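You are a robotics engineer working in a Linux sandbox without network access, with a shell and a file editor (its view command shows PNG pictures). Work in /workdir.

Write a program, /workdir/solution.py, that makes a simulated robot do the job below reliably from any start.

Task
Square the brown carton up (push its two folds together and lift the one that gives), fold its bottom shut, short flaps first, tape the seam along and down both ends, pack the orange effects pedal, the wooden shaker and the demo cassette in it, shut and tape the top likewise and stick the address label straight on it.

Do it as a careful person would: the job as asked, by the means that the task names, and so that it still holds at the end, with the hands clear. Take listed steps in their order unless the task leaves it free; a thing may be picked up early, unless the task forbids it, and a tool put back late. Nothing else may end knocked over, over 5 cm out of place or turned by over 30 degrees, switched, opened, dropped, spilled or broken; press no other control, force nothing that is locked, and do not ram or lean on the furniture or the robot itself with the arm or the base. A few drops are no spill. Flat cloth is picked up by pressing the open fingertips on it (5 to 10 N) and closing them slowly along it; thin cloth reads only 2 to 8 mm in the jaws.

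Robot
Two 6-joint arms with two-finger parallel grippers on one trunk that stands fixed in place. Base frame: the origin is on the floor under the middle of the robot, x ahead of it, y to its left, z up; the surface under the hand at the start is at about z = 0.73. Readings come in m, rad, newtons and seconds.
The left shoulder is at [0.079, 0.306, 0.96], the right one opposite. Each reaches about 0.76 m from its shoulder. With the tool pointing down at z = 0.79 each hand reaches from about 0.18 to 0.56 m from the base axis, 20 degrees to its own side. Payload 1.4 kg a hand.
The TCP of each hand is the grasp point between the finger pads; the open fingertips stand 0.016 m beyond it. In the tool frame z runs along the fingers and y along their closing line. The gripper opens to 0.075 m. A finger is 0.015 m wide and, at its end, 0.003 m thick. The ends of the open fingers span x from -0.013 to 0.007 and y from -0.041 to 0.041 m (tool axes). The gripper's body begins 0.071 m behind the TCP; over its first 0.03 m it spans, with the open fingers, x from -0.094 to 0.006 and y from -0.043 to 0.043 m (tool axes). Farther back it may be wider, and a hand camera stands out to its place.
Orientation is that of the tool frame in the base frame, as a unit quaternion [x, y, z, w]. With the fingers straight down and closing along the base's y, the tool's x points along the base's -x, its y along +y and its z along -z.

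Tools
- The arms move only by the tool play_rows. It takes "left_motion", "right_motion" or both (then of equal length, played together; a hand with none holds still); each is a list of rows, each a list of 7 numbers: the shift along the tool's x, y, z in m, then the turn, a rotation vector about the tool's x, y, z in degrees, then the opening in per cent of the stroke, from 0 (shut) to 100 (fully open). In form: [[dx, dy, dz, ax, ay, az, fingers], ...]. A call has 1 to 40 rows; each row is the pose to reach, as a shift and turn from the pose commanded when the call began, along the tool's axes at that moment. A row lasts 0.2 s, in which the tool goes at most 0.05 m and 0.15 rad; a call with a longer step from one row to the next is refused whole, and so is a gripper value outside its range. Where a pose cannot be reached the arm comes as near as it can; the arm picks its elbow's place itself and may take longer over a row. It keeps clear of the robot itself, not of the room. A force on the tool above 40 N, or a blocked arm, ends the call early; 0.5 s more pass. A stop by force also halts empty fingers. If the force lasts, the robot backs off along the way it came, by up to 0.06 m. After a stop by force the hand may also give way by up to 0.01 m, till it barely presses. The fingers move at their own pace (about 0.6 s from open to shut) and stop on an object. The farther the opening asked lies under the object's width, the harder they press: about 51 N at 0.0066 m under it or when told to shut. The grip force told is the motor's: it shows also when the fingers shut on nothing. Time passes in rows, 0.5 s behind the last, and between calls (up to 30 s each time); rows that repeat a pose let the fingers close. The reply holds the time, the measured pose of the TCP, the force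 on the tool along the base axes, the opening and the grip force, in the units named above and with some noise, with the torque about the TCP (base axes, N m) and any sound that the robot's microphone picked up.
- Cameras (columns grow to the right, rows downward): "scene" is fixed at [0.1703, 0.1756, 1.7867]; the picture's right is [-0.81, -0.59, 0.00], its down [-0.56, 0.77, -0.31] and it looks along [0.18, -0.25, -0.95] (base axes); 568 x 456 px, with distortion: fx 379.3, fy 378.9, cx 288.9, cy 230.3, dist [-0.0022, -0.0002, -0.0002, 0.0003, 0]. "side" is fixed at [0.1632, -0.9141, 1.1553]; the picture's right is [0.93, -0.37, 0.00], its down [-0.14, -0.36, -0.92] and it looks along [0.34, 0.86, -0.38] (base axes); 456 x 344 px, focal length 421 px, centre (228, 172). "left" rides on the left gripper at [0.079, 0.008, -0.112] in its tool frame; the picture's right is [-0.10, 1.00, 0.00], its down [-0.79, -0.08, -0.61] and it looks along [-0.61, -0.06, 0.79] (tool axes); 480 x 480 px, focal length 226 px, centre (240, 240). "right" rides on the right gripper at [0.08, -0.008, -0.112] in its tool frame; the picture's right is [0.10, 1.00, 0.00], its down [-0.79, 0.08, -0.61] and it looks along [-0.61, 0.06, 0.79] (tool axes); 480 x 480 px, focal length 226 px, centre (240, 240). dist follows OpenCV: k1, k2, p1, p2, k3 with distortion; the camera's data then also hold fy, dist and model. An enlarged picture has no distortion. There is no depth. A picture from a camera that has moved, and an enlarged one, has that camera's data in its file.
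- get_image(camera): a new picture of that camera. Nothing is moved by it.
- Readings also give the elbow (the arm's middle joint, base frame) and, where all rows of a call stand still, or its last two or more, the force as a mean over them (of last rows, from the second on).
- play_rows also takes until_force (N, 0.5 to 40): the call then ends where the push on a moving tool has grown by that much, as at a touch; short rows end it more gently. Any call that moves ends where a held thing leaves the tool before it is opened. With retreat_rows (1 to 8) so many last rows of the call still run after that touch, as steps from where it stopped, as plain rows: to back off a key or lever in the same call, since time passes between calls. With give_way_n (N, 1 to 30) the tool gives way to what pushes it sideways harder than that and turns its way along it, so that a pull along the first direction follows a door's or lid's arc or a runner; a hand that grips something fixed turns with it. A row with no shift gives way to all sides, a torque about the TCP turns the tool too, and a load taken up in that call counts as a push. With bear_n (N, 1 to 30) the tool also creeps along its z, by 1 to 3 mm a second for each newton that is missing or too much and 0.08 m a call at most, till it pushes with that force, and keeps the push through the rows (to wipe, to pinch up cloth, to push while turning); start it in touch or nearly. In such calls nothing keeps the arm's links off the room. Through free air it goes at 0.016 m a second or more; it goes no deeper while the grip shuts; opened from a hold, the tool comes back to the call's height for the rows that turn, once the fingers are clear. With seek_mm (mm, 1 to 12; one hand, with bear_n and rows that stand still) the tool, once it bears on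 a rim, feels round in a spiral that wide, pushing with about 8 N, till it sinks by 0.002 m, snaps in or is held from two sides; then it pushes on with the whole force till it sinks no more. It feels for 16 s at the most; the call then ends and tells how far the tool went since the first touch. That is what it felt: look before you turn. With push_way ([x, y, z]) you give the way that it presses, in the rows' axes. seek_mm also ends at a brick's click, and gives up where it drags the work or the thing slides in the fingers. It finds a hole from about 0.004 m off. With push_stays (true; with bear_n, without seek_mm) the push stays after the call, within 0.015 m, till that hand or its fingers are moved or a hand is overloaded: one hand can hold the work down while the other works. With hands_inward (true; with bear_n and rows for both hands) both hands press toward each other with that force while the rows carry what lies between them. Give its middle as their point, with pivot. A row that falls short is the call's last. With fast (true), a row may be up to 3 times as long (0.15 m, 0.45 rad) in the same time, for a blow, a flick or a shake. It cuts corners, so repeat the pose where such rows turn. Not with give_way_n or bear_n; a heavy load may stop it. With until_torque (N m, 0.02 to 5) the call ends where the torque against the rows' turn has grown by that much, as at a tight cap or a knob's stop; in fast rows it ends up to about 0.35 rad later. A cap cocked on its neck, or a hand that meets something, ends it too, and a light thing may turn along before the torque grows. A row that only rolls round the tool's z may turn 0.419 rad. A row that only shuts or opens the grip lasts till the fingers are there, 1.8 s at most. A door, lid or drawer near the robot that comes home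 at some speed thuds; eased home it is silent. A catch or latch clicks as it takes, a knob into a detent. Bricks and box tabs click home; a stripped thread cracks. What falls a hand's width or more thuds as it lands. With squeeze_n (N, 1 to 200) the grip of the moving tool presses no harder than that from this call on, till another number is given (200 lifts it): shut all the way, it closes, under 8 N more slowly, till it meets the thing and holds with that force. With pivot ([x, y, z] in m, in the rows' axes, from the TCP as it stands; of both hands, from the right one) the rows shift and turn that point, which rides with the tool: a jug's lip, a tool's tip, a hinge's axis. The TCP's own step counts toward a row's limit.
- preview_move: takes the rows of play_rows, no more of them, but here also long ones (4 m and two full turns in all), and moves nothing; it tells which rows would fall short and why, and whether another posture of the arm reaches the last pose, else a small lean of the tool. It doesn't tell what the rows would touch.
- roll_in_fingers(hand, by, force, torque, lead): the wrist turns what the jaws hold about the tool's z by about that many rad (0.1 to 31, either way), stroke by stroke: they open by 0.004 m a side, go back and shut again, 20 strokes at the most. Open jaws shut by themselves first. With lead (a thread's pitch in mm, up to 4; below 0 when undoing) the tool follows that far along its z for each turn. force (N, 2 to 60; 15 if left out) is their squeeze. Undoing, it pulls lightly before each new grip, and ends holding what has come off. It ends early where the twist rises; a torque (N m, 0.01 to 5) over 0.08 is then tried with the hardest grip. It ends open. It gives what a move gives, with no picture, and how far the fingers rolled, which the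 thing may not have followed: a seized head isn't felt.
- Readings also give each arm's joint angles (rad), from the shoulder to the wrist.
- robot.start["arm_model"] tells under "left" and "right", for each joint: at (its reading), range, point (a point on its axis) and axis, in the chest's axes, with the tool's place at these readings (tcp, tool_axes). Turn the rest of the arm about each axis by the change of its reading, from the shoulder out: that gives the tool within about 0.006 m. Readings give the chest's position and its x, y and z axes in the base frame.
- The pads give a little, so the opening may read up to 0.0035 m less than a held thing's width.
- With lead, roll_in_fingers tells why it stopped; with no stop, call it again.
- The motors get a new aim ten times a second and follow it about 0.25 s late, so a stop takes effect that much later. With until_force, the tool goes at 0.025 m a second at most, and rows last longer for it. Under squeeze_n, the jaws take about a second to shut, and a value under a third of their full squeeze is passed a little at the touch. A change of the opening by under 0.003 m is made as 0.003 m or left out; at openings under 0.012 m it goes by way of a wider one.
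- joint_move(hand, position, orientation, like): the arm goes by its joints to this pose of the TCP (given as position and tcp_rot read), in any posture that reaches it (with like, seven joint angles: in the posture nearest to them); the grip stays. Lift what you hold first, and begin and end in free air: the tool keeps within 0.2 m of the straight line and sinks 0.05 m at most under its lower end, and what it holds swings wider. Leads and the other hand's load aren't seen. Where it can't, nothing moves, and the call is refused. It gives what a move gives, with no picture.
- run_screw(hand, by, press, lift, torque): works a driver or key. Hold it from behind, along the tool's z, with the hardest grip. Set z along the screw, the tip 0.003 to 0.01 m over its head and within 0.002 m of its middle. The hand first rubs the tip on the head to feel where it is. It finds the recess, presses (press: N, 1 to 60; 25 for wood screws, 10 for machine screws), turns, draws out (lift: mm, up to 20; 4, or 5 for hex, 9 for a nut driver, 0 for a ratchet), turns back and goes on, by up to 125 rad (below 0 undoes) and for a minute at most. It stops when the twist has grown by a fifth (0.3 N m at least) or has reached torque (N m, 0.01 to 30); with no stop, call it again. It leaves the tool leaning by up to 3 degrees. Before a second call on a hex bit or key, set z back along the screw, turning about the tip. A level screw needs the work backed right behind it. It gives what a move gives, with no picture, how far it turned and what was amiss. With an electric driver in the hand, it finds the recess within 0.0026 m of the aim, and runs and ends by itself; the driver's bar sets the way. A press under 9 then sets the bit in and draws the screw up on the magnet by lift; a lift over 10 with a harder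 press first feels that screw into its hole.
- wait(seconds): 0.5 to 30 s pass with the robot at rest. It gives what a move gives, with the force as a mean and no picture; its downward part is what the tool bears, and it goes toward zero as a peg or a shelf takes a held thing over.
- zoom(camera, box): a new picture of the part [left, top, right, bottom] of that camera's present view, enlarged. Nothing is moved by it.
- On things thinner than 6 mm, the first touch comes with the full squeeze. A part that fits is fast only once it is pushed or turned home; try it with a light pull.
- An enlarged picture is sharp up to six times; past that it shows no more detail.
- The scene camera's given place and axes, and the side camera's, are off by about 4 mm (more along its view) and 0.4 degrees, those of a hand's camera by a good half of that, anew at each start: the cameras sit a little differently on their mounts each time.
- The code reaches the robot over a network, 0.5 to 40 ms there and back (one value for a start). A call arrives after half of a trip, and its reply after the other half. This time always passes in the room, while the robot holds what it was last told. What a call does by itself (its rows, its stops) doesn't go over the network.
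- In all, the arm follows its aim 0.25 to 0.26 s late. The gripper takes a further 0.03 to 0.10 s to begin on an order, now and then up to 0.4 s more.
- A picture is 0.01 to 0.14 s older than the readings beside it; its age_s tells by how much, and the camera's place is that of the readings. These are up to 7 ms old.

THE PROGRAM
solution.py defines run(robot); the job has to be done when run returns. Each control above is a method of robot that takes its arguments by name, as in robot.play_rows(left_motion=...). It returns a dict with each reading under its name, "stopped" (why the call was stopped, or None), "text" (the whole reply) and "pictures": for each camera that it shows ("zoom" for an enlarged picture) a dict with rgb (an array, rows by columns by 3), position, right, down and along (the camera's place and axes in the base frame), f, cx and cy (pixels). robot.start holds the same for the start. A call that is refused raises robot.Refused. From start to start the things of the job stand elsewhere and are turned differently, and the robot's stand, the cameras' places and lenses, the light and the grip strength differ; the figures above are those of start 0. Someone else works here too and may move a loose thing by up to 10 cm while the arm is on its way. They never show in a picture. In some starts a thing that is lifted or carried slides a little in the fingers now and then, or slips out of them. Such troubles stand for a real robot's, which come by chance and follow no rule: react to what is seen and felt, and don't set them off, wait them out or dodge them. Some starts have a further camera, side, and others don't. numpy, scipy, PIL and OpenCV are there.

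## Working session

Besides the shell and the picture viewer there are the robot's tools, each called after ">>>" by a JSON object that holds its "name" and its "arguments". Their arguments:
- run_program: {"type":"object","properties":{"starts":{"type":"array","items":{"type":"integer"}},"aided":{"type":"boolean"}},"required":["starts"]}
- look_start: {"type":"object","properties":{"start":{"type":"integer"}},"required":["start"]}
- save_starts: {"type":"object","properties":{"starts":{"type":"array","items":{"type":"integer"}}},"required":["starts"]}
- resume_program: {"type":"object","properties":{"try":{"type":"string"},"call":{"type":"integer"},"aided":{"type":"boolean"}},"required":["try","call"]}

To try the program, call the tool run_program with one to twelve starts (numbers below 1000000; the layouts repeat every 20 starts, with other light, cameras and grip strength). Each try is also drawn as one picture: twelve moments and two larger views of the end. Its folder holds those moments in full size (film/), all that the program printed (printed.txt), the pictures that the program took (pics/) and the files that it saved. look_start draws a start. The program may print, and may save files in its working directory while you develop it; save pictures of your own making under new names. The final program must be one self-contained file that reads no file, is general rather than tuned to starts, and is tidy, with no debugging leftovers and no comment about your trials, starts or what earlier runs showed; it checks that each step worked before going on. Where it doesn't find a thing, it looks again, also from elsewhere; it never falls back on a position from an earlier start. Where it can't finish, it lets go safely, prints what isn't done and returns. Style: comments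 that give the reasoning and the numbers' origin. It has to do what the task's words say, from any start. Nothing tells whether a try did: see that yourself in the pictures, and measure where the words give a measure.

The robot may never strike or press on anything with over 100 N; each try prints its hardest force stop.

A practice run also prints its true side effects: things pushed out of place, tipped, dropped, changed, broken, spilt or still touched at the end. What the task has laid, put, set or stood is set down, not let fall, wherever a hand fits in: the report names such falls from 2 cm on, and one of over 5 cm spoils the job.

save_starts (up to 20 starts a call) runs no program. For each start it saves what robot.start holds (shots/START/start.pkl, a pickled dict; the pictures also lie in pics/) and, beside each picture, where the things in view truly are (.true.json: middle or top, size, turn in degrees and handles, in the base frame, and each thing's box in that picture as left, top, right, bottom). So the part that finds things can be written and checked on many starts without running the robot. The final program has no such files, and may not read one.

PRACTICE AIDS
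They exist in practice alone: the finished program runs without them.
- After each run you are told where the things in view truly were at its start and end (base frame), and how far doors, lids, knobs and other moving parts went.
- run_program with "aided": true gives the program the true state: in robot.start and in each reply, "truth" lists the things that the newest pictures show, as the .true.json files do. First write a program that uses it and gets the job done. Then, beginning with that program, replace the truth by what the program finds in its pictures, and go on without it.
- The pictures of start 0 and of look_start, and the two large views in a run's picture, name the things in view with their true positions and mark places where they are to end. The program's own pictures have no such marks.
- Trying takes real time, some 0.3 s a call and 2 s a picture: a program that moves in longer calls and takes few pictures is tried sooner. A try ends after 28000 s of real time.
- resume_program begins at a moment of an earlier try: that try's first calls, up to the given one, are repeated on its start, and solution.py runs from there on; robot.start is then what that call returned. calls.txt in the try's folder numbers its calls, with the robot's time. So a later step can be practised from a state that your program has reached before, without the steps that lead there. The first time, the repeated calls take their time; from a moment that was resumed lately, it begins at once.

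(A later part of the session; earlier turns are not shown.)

View /workdir/v/scenes0.png

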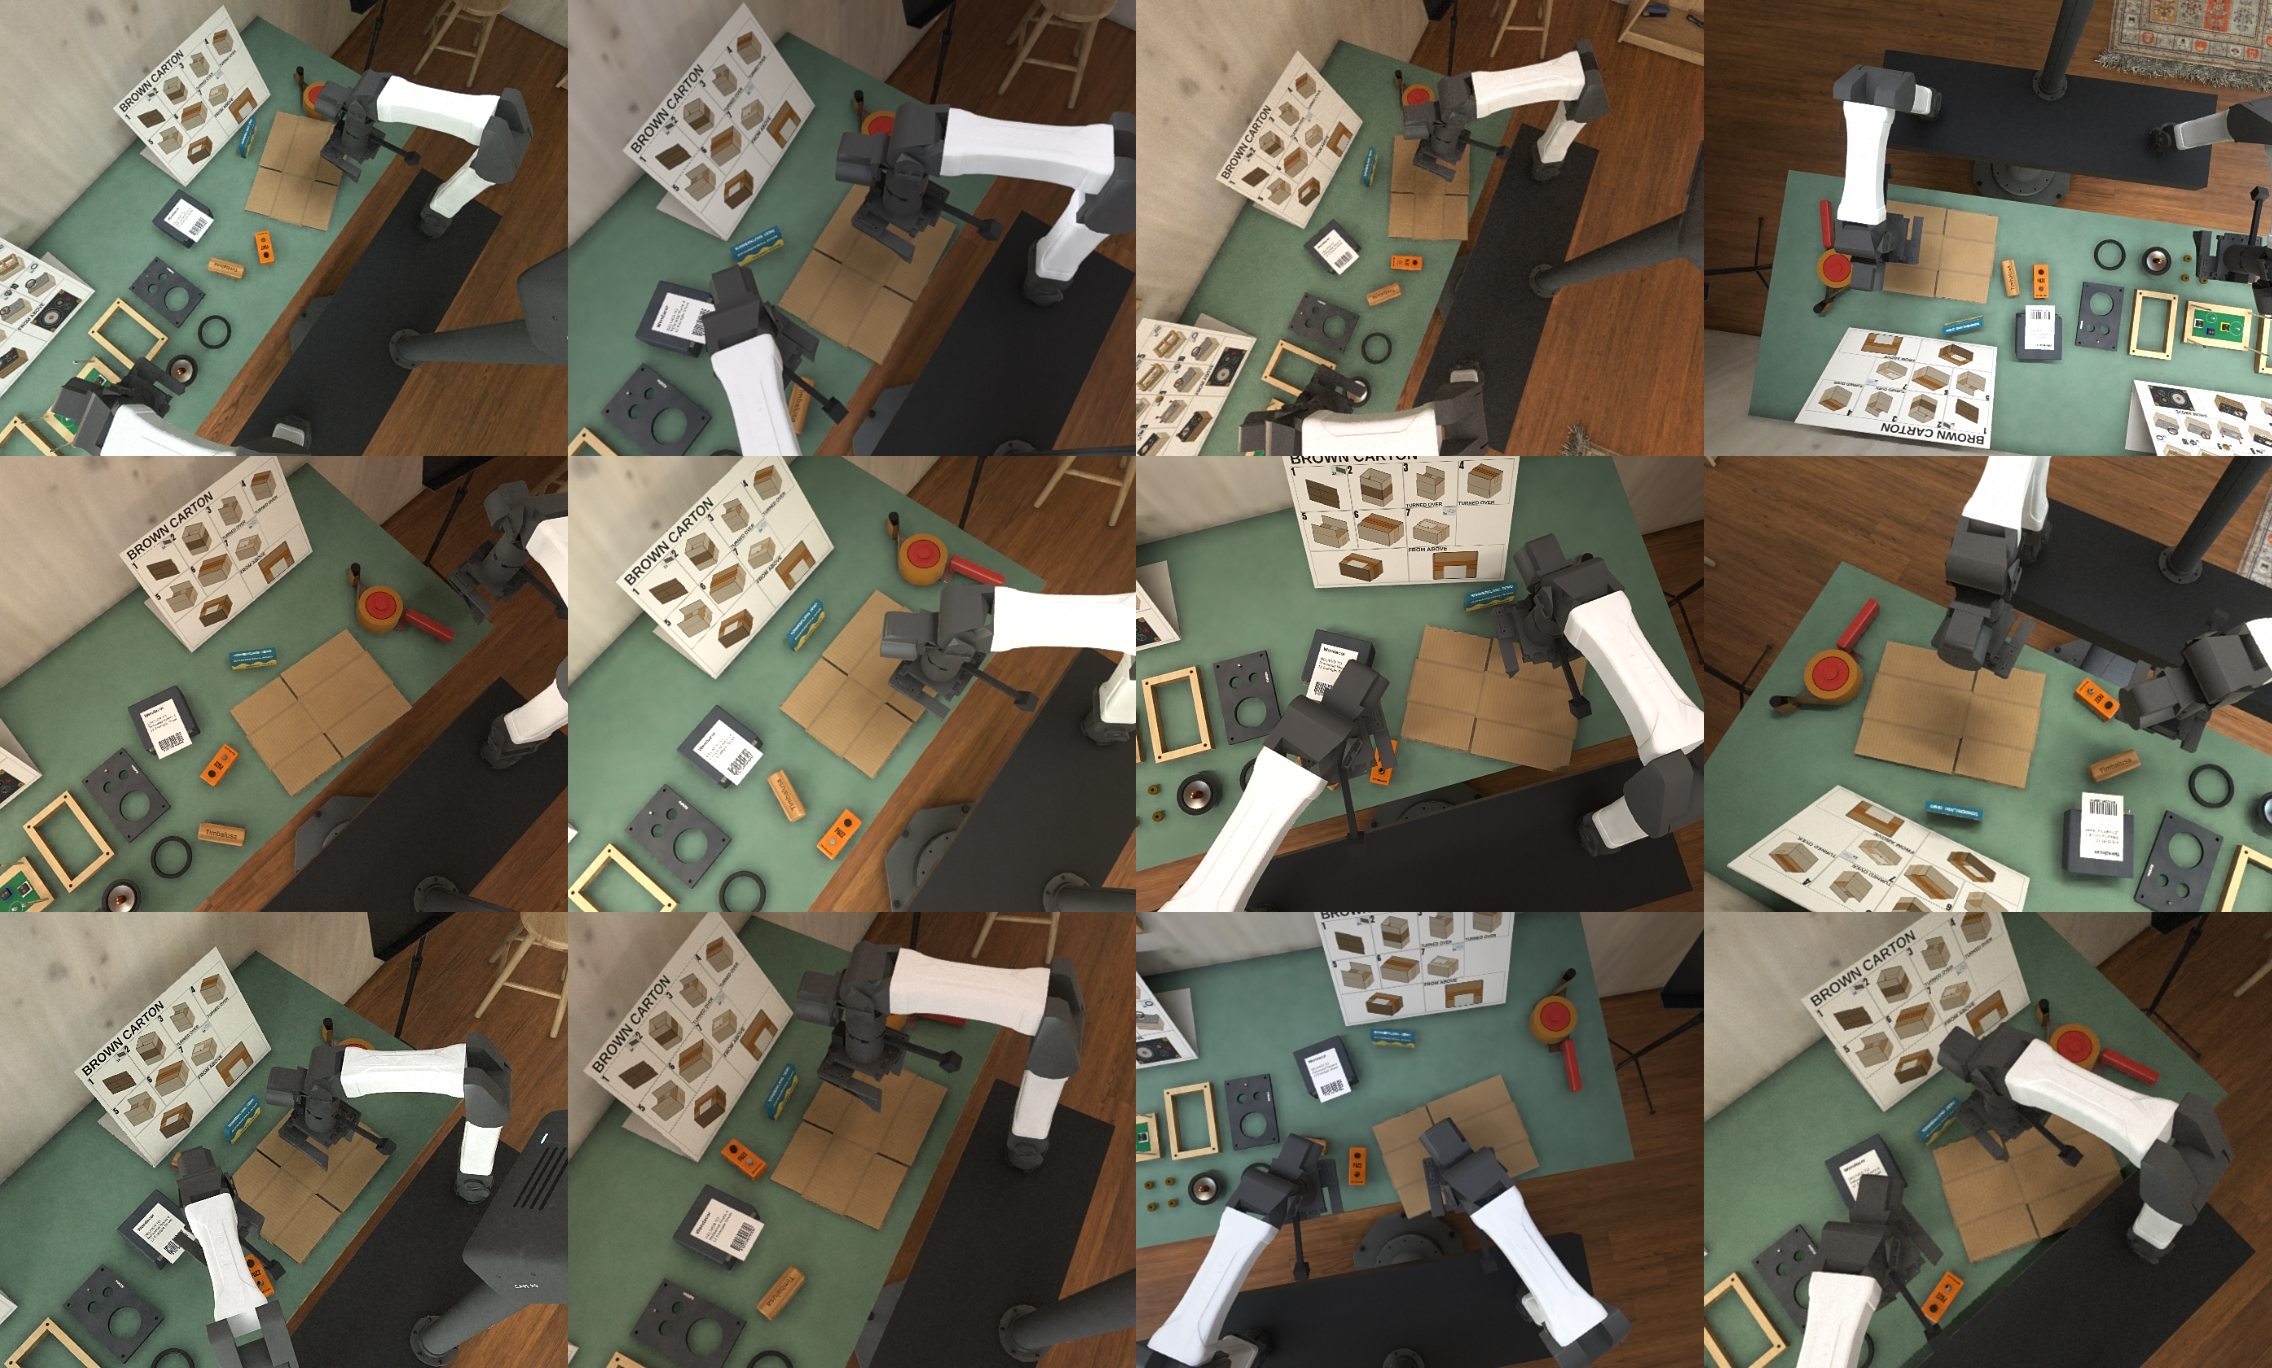

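```bash
cd /workdir; ls dev runs | tail -60
```

```text
dev:
a_base.py
b_body.py
c_space.py
dbg.py
gunlib.py
off.py
stage.py
x_e.py
x_fr.py
x_g.py
x_grip.py
x_gunlook.py
x_k.py
x_sq.py
x_t2.py
x_tape.py
y_reach.py
y_reach2.py
y_w.py

runs:
002_start4
003_start4
004_start0
004_start4
004_start7
005_start4
006_start4
007_start4
008_start4
009_start9
010_start9
011_start9
012_start17
013_start9
014_start9
015_start9
016_start9
017_start9
018_start9
019_start9
020_start9
021_start9
022_start9
023_start4
024_start9
025_start9
026_start9
027_start9
028_start9
029_start9
030_start9
031_start9
032_start9
033_start9
034_start9
035_start9
036_start9
037_start9
```

```bash
cd /workdir; cat dev/a_base.py dev/b_body.py dev/c_space.py
```

```text
import time

import cv2
import numpy as np
from scipy import ndimage, optimize
from scipy.spatial.transform import Rotation

UP = np.array([0.0, 0.0, 1.0])
DEG = np.pi / 180
HANDS = ("left", "right")


class Failed(Exception):
    """A step did not work and could not be put right."""


def vec(*values):
    return np.array(values, float)


def unit(v):
    v = np.asarray(v, float)
    return v / np.linalg.norm(v)


def turn(axis, degrees):
    return Rotation.from_rotvec(unit(axis) * degrees * DEG).as_matrix()


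def rotvec(matrix):
    return Rotation.from_matrix(matrix).as_rotvec()


def heading(degrees):
    return vec(np.cos(degrees * DEG), np.sin(degrees * DEG), 0)


def bearing(v):
    return np.arctan2(v[1], v[0]) / DEG


def wrap(degrees, period=360.0):
    return (degrees + period / 2) % period - period / 2


class Pose:
    """A rigid frame: origin p and axes R (as columns)."""

    def __init__(self, p=(0, 0, 0), R=None):
        self.p = np.array(p, float)
        self.R = np.eye(3) if R is None else np.array(R, float)

    def __mul__(self, other):
        return Pose(self.p + self.R @ other.p, self.R @ other.R)

    def __call__(self, *point):
        """Points given in this frame, in the parent frame."""
        return np.asarray(point[0] if len(point) == 1 else point, float) @ self.R.T + self.p

    def inv(self):
        return Pose(-self.R.T @ self.p, self.R.T)

    def moved(self, shift):
        return Pose(self.p + shift, self.R)

    def turned(self, axis, degrees, about=None):
        about = self.p if about is None else about
        R = turn(axis, degrees)
        return Pose(about + R @ (self.p - about), R @ self.R)

    def toward(self, other, share):
        part = Rotation.from_rotvec(share * rotvec(other.R @ self.R.T)).as_matrix()
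        return Pose(self.p + share * (other.p - self.p), part @ self.R)

    def gap(self, other):
        """Distance (m) and angle (rad) to another pose."""
        return np.linalg.norm(other.p - self.p), np.linalg.norm(rotvec(other.R @ self.R.T))


def aim(along, camera_side):
    """Tool axes with the fingers along `along` and the camera (tool x) toward `camera_side`."""
    z = unit(along)
    x = unit(camera_side - z * np.dot(camera_side, z))
    return np.column_stack([x, np.cross(z, x), z])


class Kinematics:
    """One arm's geometry, read from robot.start["arm_model"], for its six real joints.

    The arm is a yaw joint, three pitch joints in one plane, a wrist yaw and a roll,
    so a pose can be solved in closed form.
    """

    REAL = [0, 1, 3, 4, 5, 6]
    STIFFNESS = vec(80, 80, 80, 10, 10, 10)  # N m/rad: reported joint torque over joint lag

    def __init__(self, model, chest):
        self.zero = np.array(model["at"])[self.REAL]
        self.low, self.high = np.array(model["range"])[self.REAL].T
        self.points = chest(np.array(model["point"])[self.REAL])
        self.axes = np.array([unit(chest.R @ a) for a in np.array(model["axis"])[self.REAL]])
        self.tool = chest * Pose(model["tcp"], Rotation.from_matrix(np.array(model["tool_axes"]).T).as_matrix())
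        self.cross = [np.cross(np.eye(3), a) for a in self.axes]
        base, shoulder, elbow, pitch, yaw, roll = self.points
        self.base = vec(base[0], base[1], shoulder[2])
        self.mirror = np.sign(self.axes[0, 2])
        self.offset = np.linalg.norm(shoulder - self.base)
        self.upper, self.fore = np.linalg.norm(elbow - shoulder), np.linalg.norm(pitch - elbow)
        outward = np.cross(self.axes[1], UP)
        self.crank = np.arctan2((pitch - elbow) @ outward, (pitch - elbow)[2]) - self.zero[1] - self.zero[2]
        wrist = roll + self.axes[5] * ((yaw - roll) @ self.axes[5])
        self.link = np.linalg.norm(wrist - pitch)
        self.wrist = self.tool.inv()(wrist)

    def chain(self, q):
        """The tool's pose, and a point on and the direction of each joint's axis."""
        R, p = np.eye(3), np.zeros(3)
        points, axes = np.empty((6, 3)), np.empty((6, 3))
        for i, angle in enumerate(q - self.zero):
            points[i], axes[i] = R @ self.points[i] + p, R @ self.axes[i]
            K = self.cross[i]
            R = R @ (np.eye(3) + np.sin(angle) * K + (1 - np.cos(angle)) * K @ K)
            p = points[i] - R @ self.points[i]
        return Pose(p, R) * self.tool, points, axes

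    def solve(self, goal):
        """Joint angles for a pose, and how far the nearest joint is from its stop (rad; below 0: out of reach)."""
        w = goal(self.wrist) - self.base
        radius = np.hypot(w[0], w[1])
        out, side = vec(w[0], w[1], 0) / radius, vec(-w[1], w[0], 0) / radius
        x, _, z = goal.R.T
        pitch = np.arctan2(z @ out, z[2]) % (2 * np.pi)
        r, h = radius - self.offset - self.link * np.sin(pitch), w[2] - self.link * np.cos(pitch)
        reach = np.hypot(r, h)
        cosine = (reach ** 2 - self.upper ** 2 - self.fore ** 2) / (2 * self.upper * self.fore)
        bend = np.arccos(np.clip(cosine, -1, 1))
        shoulder = np.arctan2(r, h) - np.arctan2(self.fore * np.sin(bend), self.upper + self.fore * np.cos(bend))
        elbow = bend - self.crank
        normal = out * np.cos(pitch) - UP * np.sin(pitch)
        q = vec(self.mirror * np.arctan2(w[1], w[0]), shoulder, elbow, pitch - shoulder - elbow,
                np.arccos(np.clip(self.mirror * (z @ side), -1, 1)),
                self.mirror * np.arctan2(np.cross(normal, x) @ z, normal @ x))
        # A stretched elbow counts as a stop too: 0.3 rad of bend is 6 mm short of full reach.
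        stretch = bend - 0.3 if cosine < 1 else -0.3 - 5 * (reach - self.upper - self.fore)
        return q, min((q - self.low).min(), (self.high - q).min(), stretch)

    def pushing(self, pose, *loads):
        """The command that leaves the soft joints at `pose` while they exert each (force, point) of `loads`."""
        q = self.solve(pose)[0]
        reached, points, axes = self.chain(q)
        torque = sum(np.cross(axes, at - points) @ force for force, at in loads)
        return self.chain(q + torque / self.STIFFNESS)[0] * reached.inv() * pose
import re
from a_base import *


class View:
    """A picture with its camera: maps between pixels and the base frame."""

    def __init__(self, data):
        self.rgb = np.ascontiguousarray(data["rgb"])
        axes = np.column_stack([data["right"], data["down"], data["along"]])
        self.pose = Pose(data["position"], Rotation.from_matrix(axes).as_matrix())
        self.f = vec(data["f"], data.get("fy", data["f"]))
        self.c = vec(data["cx"], data["cy"])
        self.dist = np.array(data.get("dist", np.zeros(5)), float)

    def pixel(self, points):
        d = self.pose.inv()(points)
        xy = d[..., :2] / np.maximum(d[..., 2:], 1e-3)
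        if self.dist.any():
            k1, k2, p1, p2, k3 = self.dist
            x, y = xy[..., 0], xy[..., 1]
            r2 = np.minimum(x * x + y * y, 1.5)
            radial = 1 + r2 * (k1 + r2 * (k2 + r2 * k3))
            xy = np.stack([x * radial + 2 * p1 * x * y + p2 * (r2 + 2 * x * x),
                           y * radial + p1 * (r2 + 2 * y * y) + 2 * p2 * x * y], -1)
        return xy * self.f + self.c - 0.5

    def ray(self, pixels):
        xy = (np.asarray(pixels, float) + 0.5 - self.c) / self.f
        if self.dist.any():
            xy = cv2.undistortPoints(xy.reshape(-1, 1, 2), np.eye(3), self.dist).reshape(xy.shape)
        return np.concatenate([xy, np.ones_like(xy[..., :1])], -1) @ self.pose.R.T

    def hit(self, pixels, z):
        """Where the pixels' rays meet the level z."""
        d = self.ray(pixels)
        return self.pose.p + d * ((z - self.pose.p[2]) / d[..., 2:])


class Body:
    """The robot's controls in absolute poses. Keeps track of the commanded pose of each hand."""

    def __init__(self, robot):
        self.robot = robot
        self.state = dict(robot.start)
        self.pictures = {name: View(data) for name, data in robot.start["pictures"].items()}
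        chest = Pose(self.state["chest position"], np.array(self.state["chest axes"]).T)
        self.arm = {h: Kinematics(robot.start["arm_model"][h], chest) for h in HANDS}
        self.cmd = {h: self.pose(h) for h in HANDS}
        self.grip = {h: 100.0 for h in HANDS}

    def call(self, name, **arguments):
        reply = getattr(self.robot, name)(**arguments)
        self.state.update(reply)
        return reply

    def pose(self, hand):
        return Pose(self.state[hand + "_position"], Rotation.from_quat(self.state[hand + "_tcp_rot"]).as_matrix())

    def joints(self, hand):
        return np.array(self.state[hand + "_joint angles"])[Kinematics.REAL]

    def force(self, hand):
        return np.array(self.state[hand + "_force"])

    def width(self, hand):
        return self.state[hand + "_grip_width"]

    def picture(self, camera):
        return View(self.call("get_image", camera=camera)["pictures"][camera])

    def zoom(self, camera, box):
        return View(self.call("zoom", camera=camera, box=[float(b) for b in box])["pictures"]["zoom"])

    def wait(self, seconds=0.5):
        self.call("wait", seconds=seconds)

    def jump(self, hand, pose, like=None):
        """Go by the joints. This also sets the commanded pose to a known value."""
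        extra = {} if like is None else {"like": np.insert(like, 2, 0.0).tolist()}
        self.call("joint_move", hand=hand, position=pose.p.tolist(),
                  orientation=Rotation.from_matrix(pose.R).as_quat().tolist(), **extra)
        self.cmd[hand] = pose

    def move(self, paths, speed=0.15, spin=35.0, hold=0, **options):
        """Lead the hands through their lists of poses (m/s, degrees/s); both keep in step.

        A number in a list is a new opening in per cent. Returns why the move was stopped, or None.
        """
        paths = {h: list(p) if isinstance(p, (list, tuple)) else [p] for h, p in paths.items()}
        now = {h: (self.cmd[h], self.grip[h]) for h in paths}
        rows = []
        for k in range(max(len(p) for p in paths.values())):
            goal, count = dict(now), 1
            for h, path in paths.items():
                if k < len(path) and isinstance(path[k], Pose):
                    goal[h] = (path[k], now[h][1])
                    far, angle = now[h][0].gap(path[k])
                    # A row lasts 0.2 s and may go 0.05 m and 0.15 rad.
                    count = max(count, int(np.ceil(max(far / min(0.2 * speed, 0.048),
                                                       angle / min(0.2 * spin * DEG, 0.145)) - 1e-6)))
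                elif k < len(path):
                    goal[h] = (now[h][0], float(path[k]))
            rows += [{h: (now[h][0].toward(goal[h][0], i / count), goal[h][1]) for h in paths}
                     for i in range(1, count + 1)]
            now = goal
        rows += [now] * hold
        for first in range(0, len(rows), 40):
            stopped = self.play(rows[first:first + 40], options)
            if stopped:
                return stopped
        return None

    def play(self, rows, options):
        motions = {}
        for h in rows[0]:
            back = self.cmd[h].inv()
            steps = [(back * row[h][0], row[h][1]) for row in rows]
            motions[h + "_motion"] = [[*s.p.tolist(), *(rotvec(s.R) / DEG).tolist(), g] for s, g in steps]
        reply = self.call("play_rows", **motions, **options)
        stopped = reply["stopped"]
        found = re.search(r"row (\d+)", stopped or "")
        k = min(int(found.group(1)), len(rows)) - 1 if found else len(rows) - 1
        for h in rows[0]:
            start, (end, self.grip[h]) = rows[k - 1][h][0] if k else self.cmd[h], rows[k][h]
            if stopped and "now the measured one" in reply["text"]:
                end = self.pose(h)
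            elif stopped:
                # The command is left on the stopped row's line, as far along as the tool got.
                line = end.p - start.p
                share = (self.pose(h).p - start.p) @ line / max(line @ line, 1e-8)
                end = start.toward(end, float(np.clip(share, -3, 1)))
            self.cmd[h] = end
        return stopped
from b_body import *

TIP = 0.016


def by_tip(point, along, camera_side):
    """The TCP pose that puts the fingertips' end at `point`."""
    R = aim(along, camera_side)
    return Pose(point - TIP * R[:, 2], R)


def hand_spheres(opening):
    """The gripper as spheres (x, y, z, radius) in the tool frame, for an opening in m."""
    balls = []
    for side in (-1, 1):
        # A finger is a wedge: flat on the camera's side, widening toward -x, thickening outward.
        for back, width, thick in ((0.003, 0.010, 0.003), (0.012, 0.020, 0.005), (0.024, 0.031, 0.007),
                                   (0.038, 0.043, 0.013), (0.052, 0.056, 0.020), (0.066, 0.078, 0.026),
                                   (0.082, 0.102, 0.030)):
            r = thick / 2
            for x in np.linspace(0.007 - r, 0.007 - width + r, 2 if back < 0.02 else 4):
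                balls.append((x, side * (opening / 2 + r), TIP - back, r))
        balls += [(x, side * 0.030, -0.088, 0.014) for x in (-0.007, -0.032, -0.057, -0.082)]
    balls += [(x, 0, -0.088, 0.014) for x in (-0.007, -0.044, -0.082)]
    balls += [(-0.08, 0, -0.11, 0.016)] + [(-0.044, 0, z, 0.031) for z in (-0.115, -0.14, -0.166)]
    balls += [(x, 0, -0.127, 0.010) for x in (0.0, 0.02, 0.04, 0.06)] + [(0.085, 0, -0.126, 0.022)]
    return np.array(balls)


def arm_spheres(arm, q):
    """The links from the elbow to the wrist as spheres in the base frame."""
    pose, points, axes = arm.chain(q)
    elbow, pitch, wrist = points[2], points[3], pose(arm.wrist)
    balls = [(*(elbow + (pitch - elbow) * s), 0.045 - 0.008 * s) for s in np.linspace(0, 1, 7)]
    balls += [(*(points[1] + (elbow - points[1]) * s), 0.04) for s in (0.25, 0.5, 0.75)]
    # The wrist yaw motor sits beside the hand, on its axis.
    motor = unit(points[4] - wrist)
    balls += [(*(wrist + motor * 0.055), 0.036), (*((wrist + pitch) / 2 + motor * 0.045), 0.034)]
    return np.array(balls)


class Block:
    """An upright box that stands for a thing the arms must keep off."""

    def __init__(self, name, frame, size):
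        self.name, self.frame, self.half = name, frame, np.array(size, float) / 2

    def distance(self, points):
        d = np.abs((points - self.frame.p) @ self.frame.R) - self.half
        return np.linalg.norm(np.maximum(d, 0), axis=-1) + np.minimum(d.max(-1), 0)


def clearance(balls, blocks):
    return min((block.distance(balls[:, :3]) - balls[:, 3]).min() for block in blocks) if blocks else 1.0


def between(balls, others):
    gaps = np.linalg.norm(balls[:, None, :3] - others[None, :, :3], axis=-1) - balls[:, None, 3] - others[None, :, 3]
    return gaps.min()


def placed(balls, pose):
    return np.column_stack([pose(balls[:, :3]), balls[:, 3]])
```

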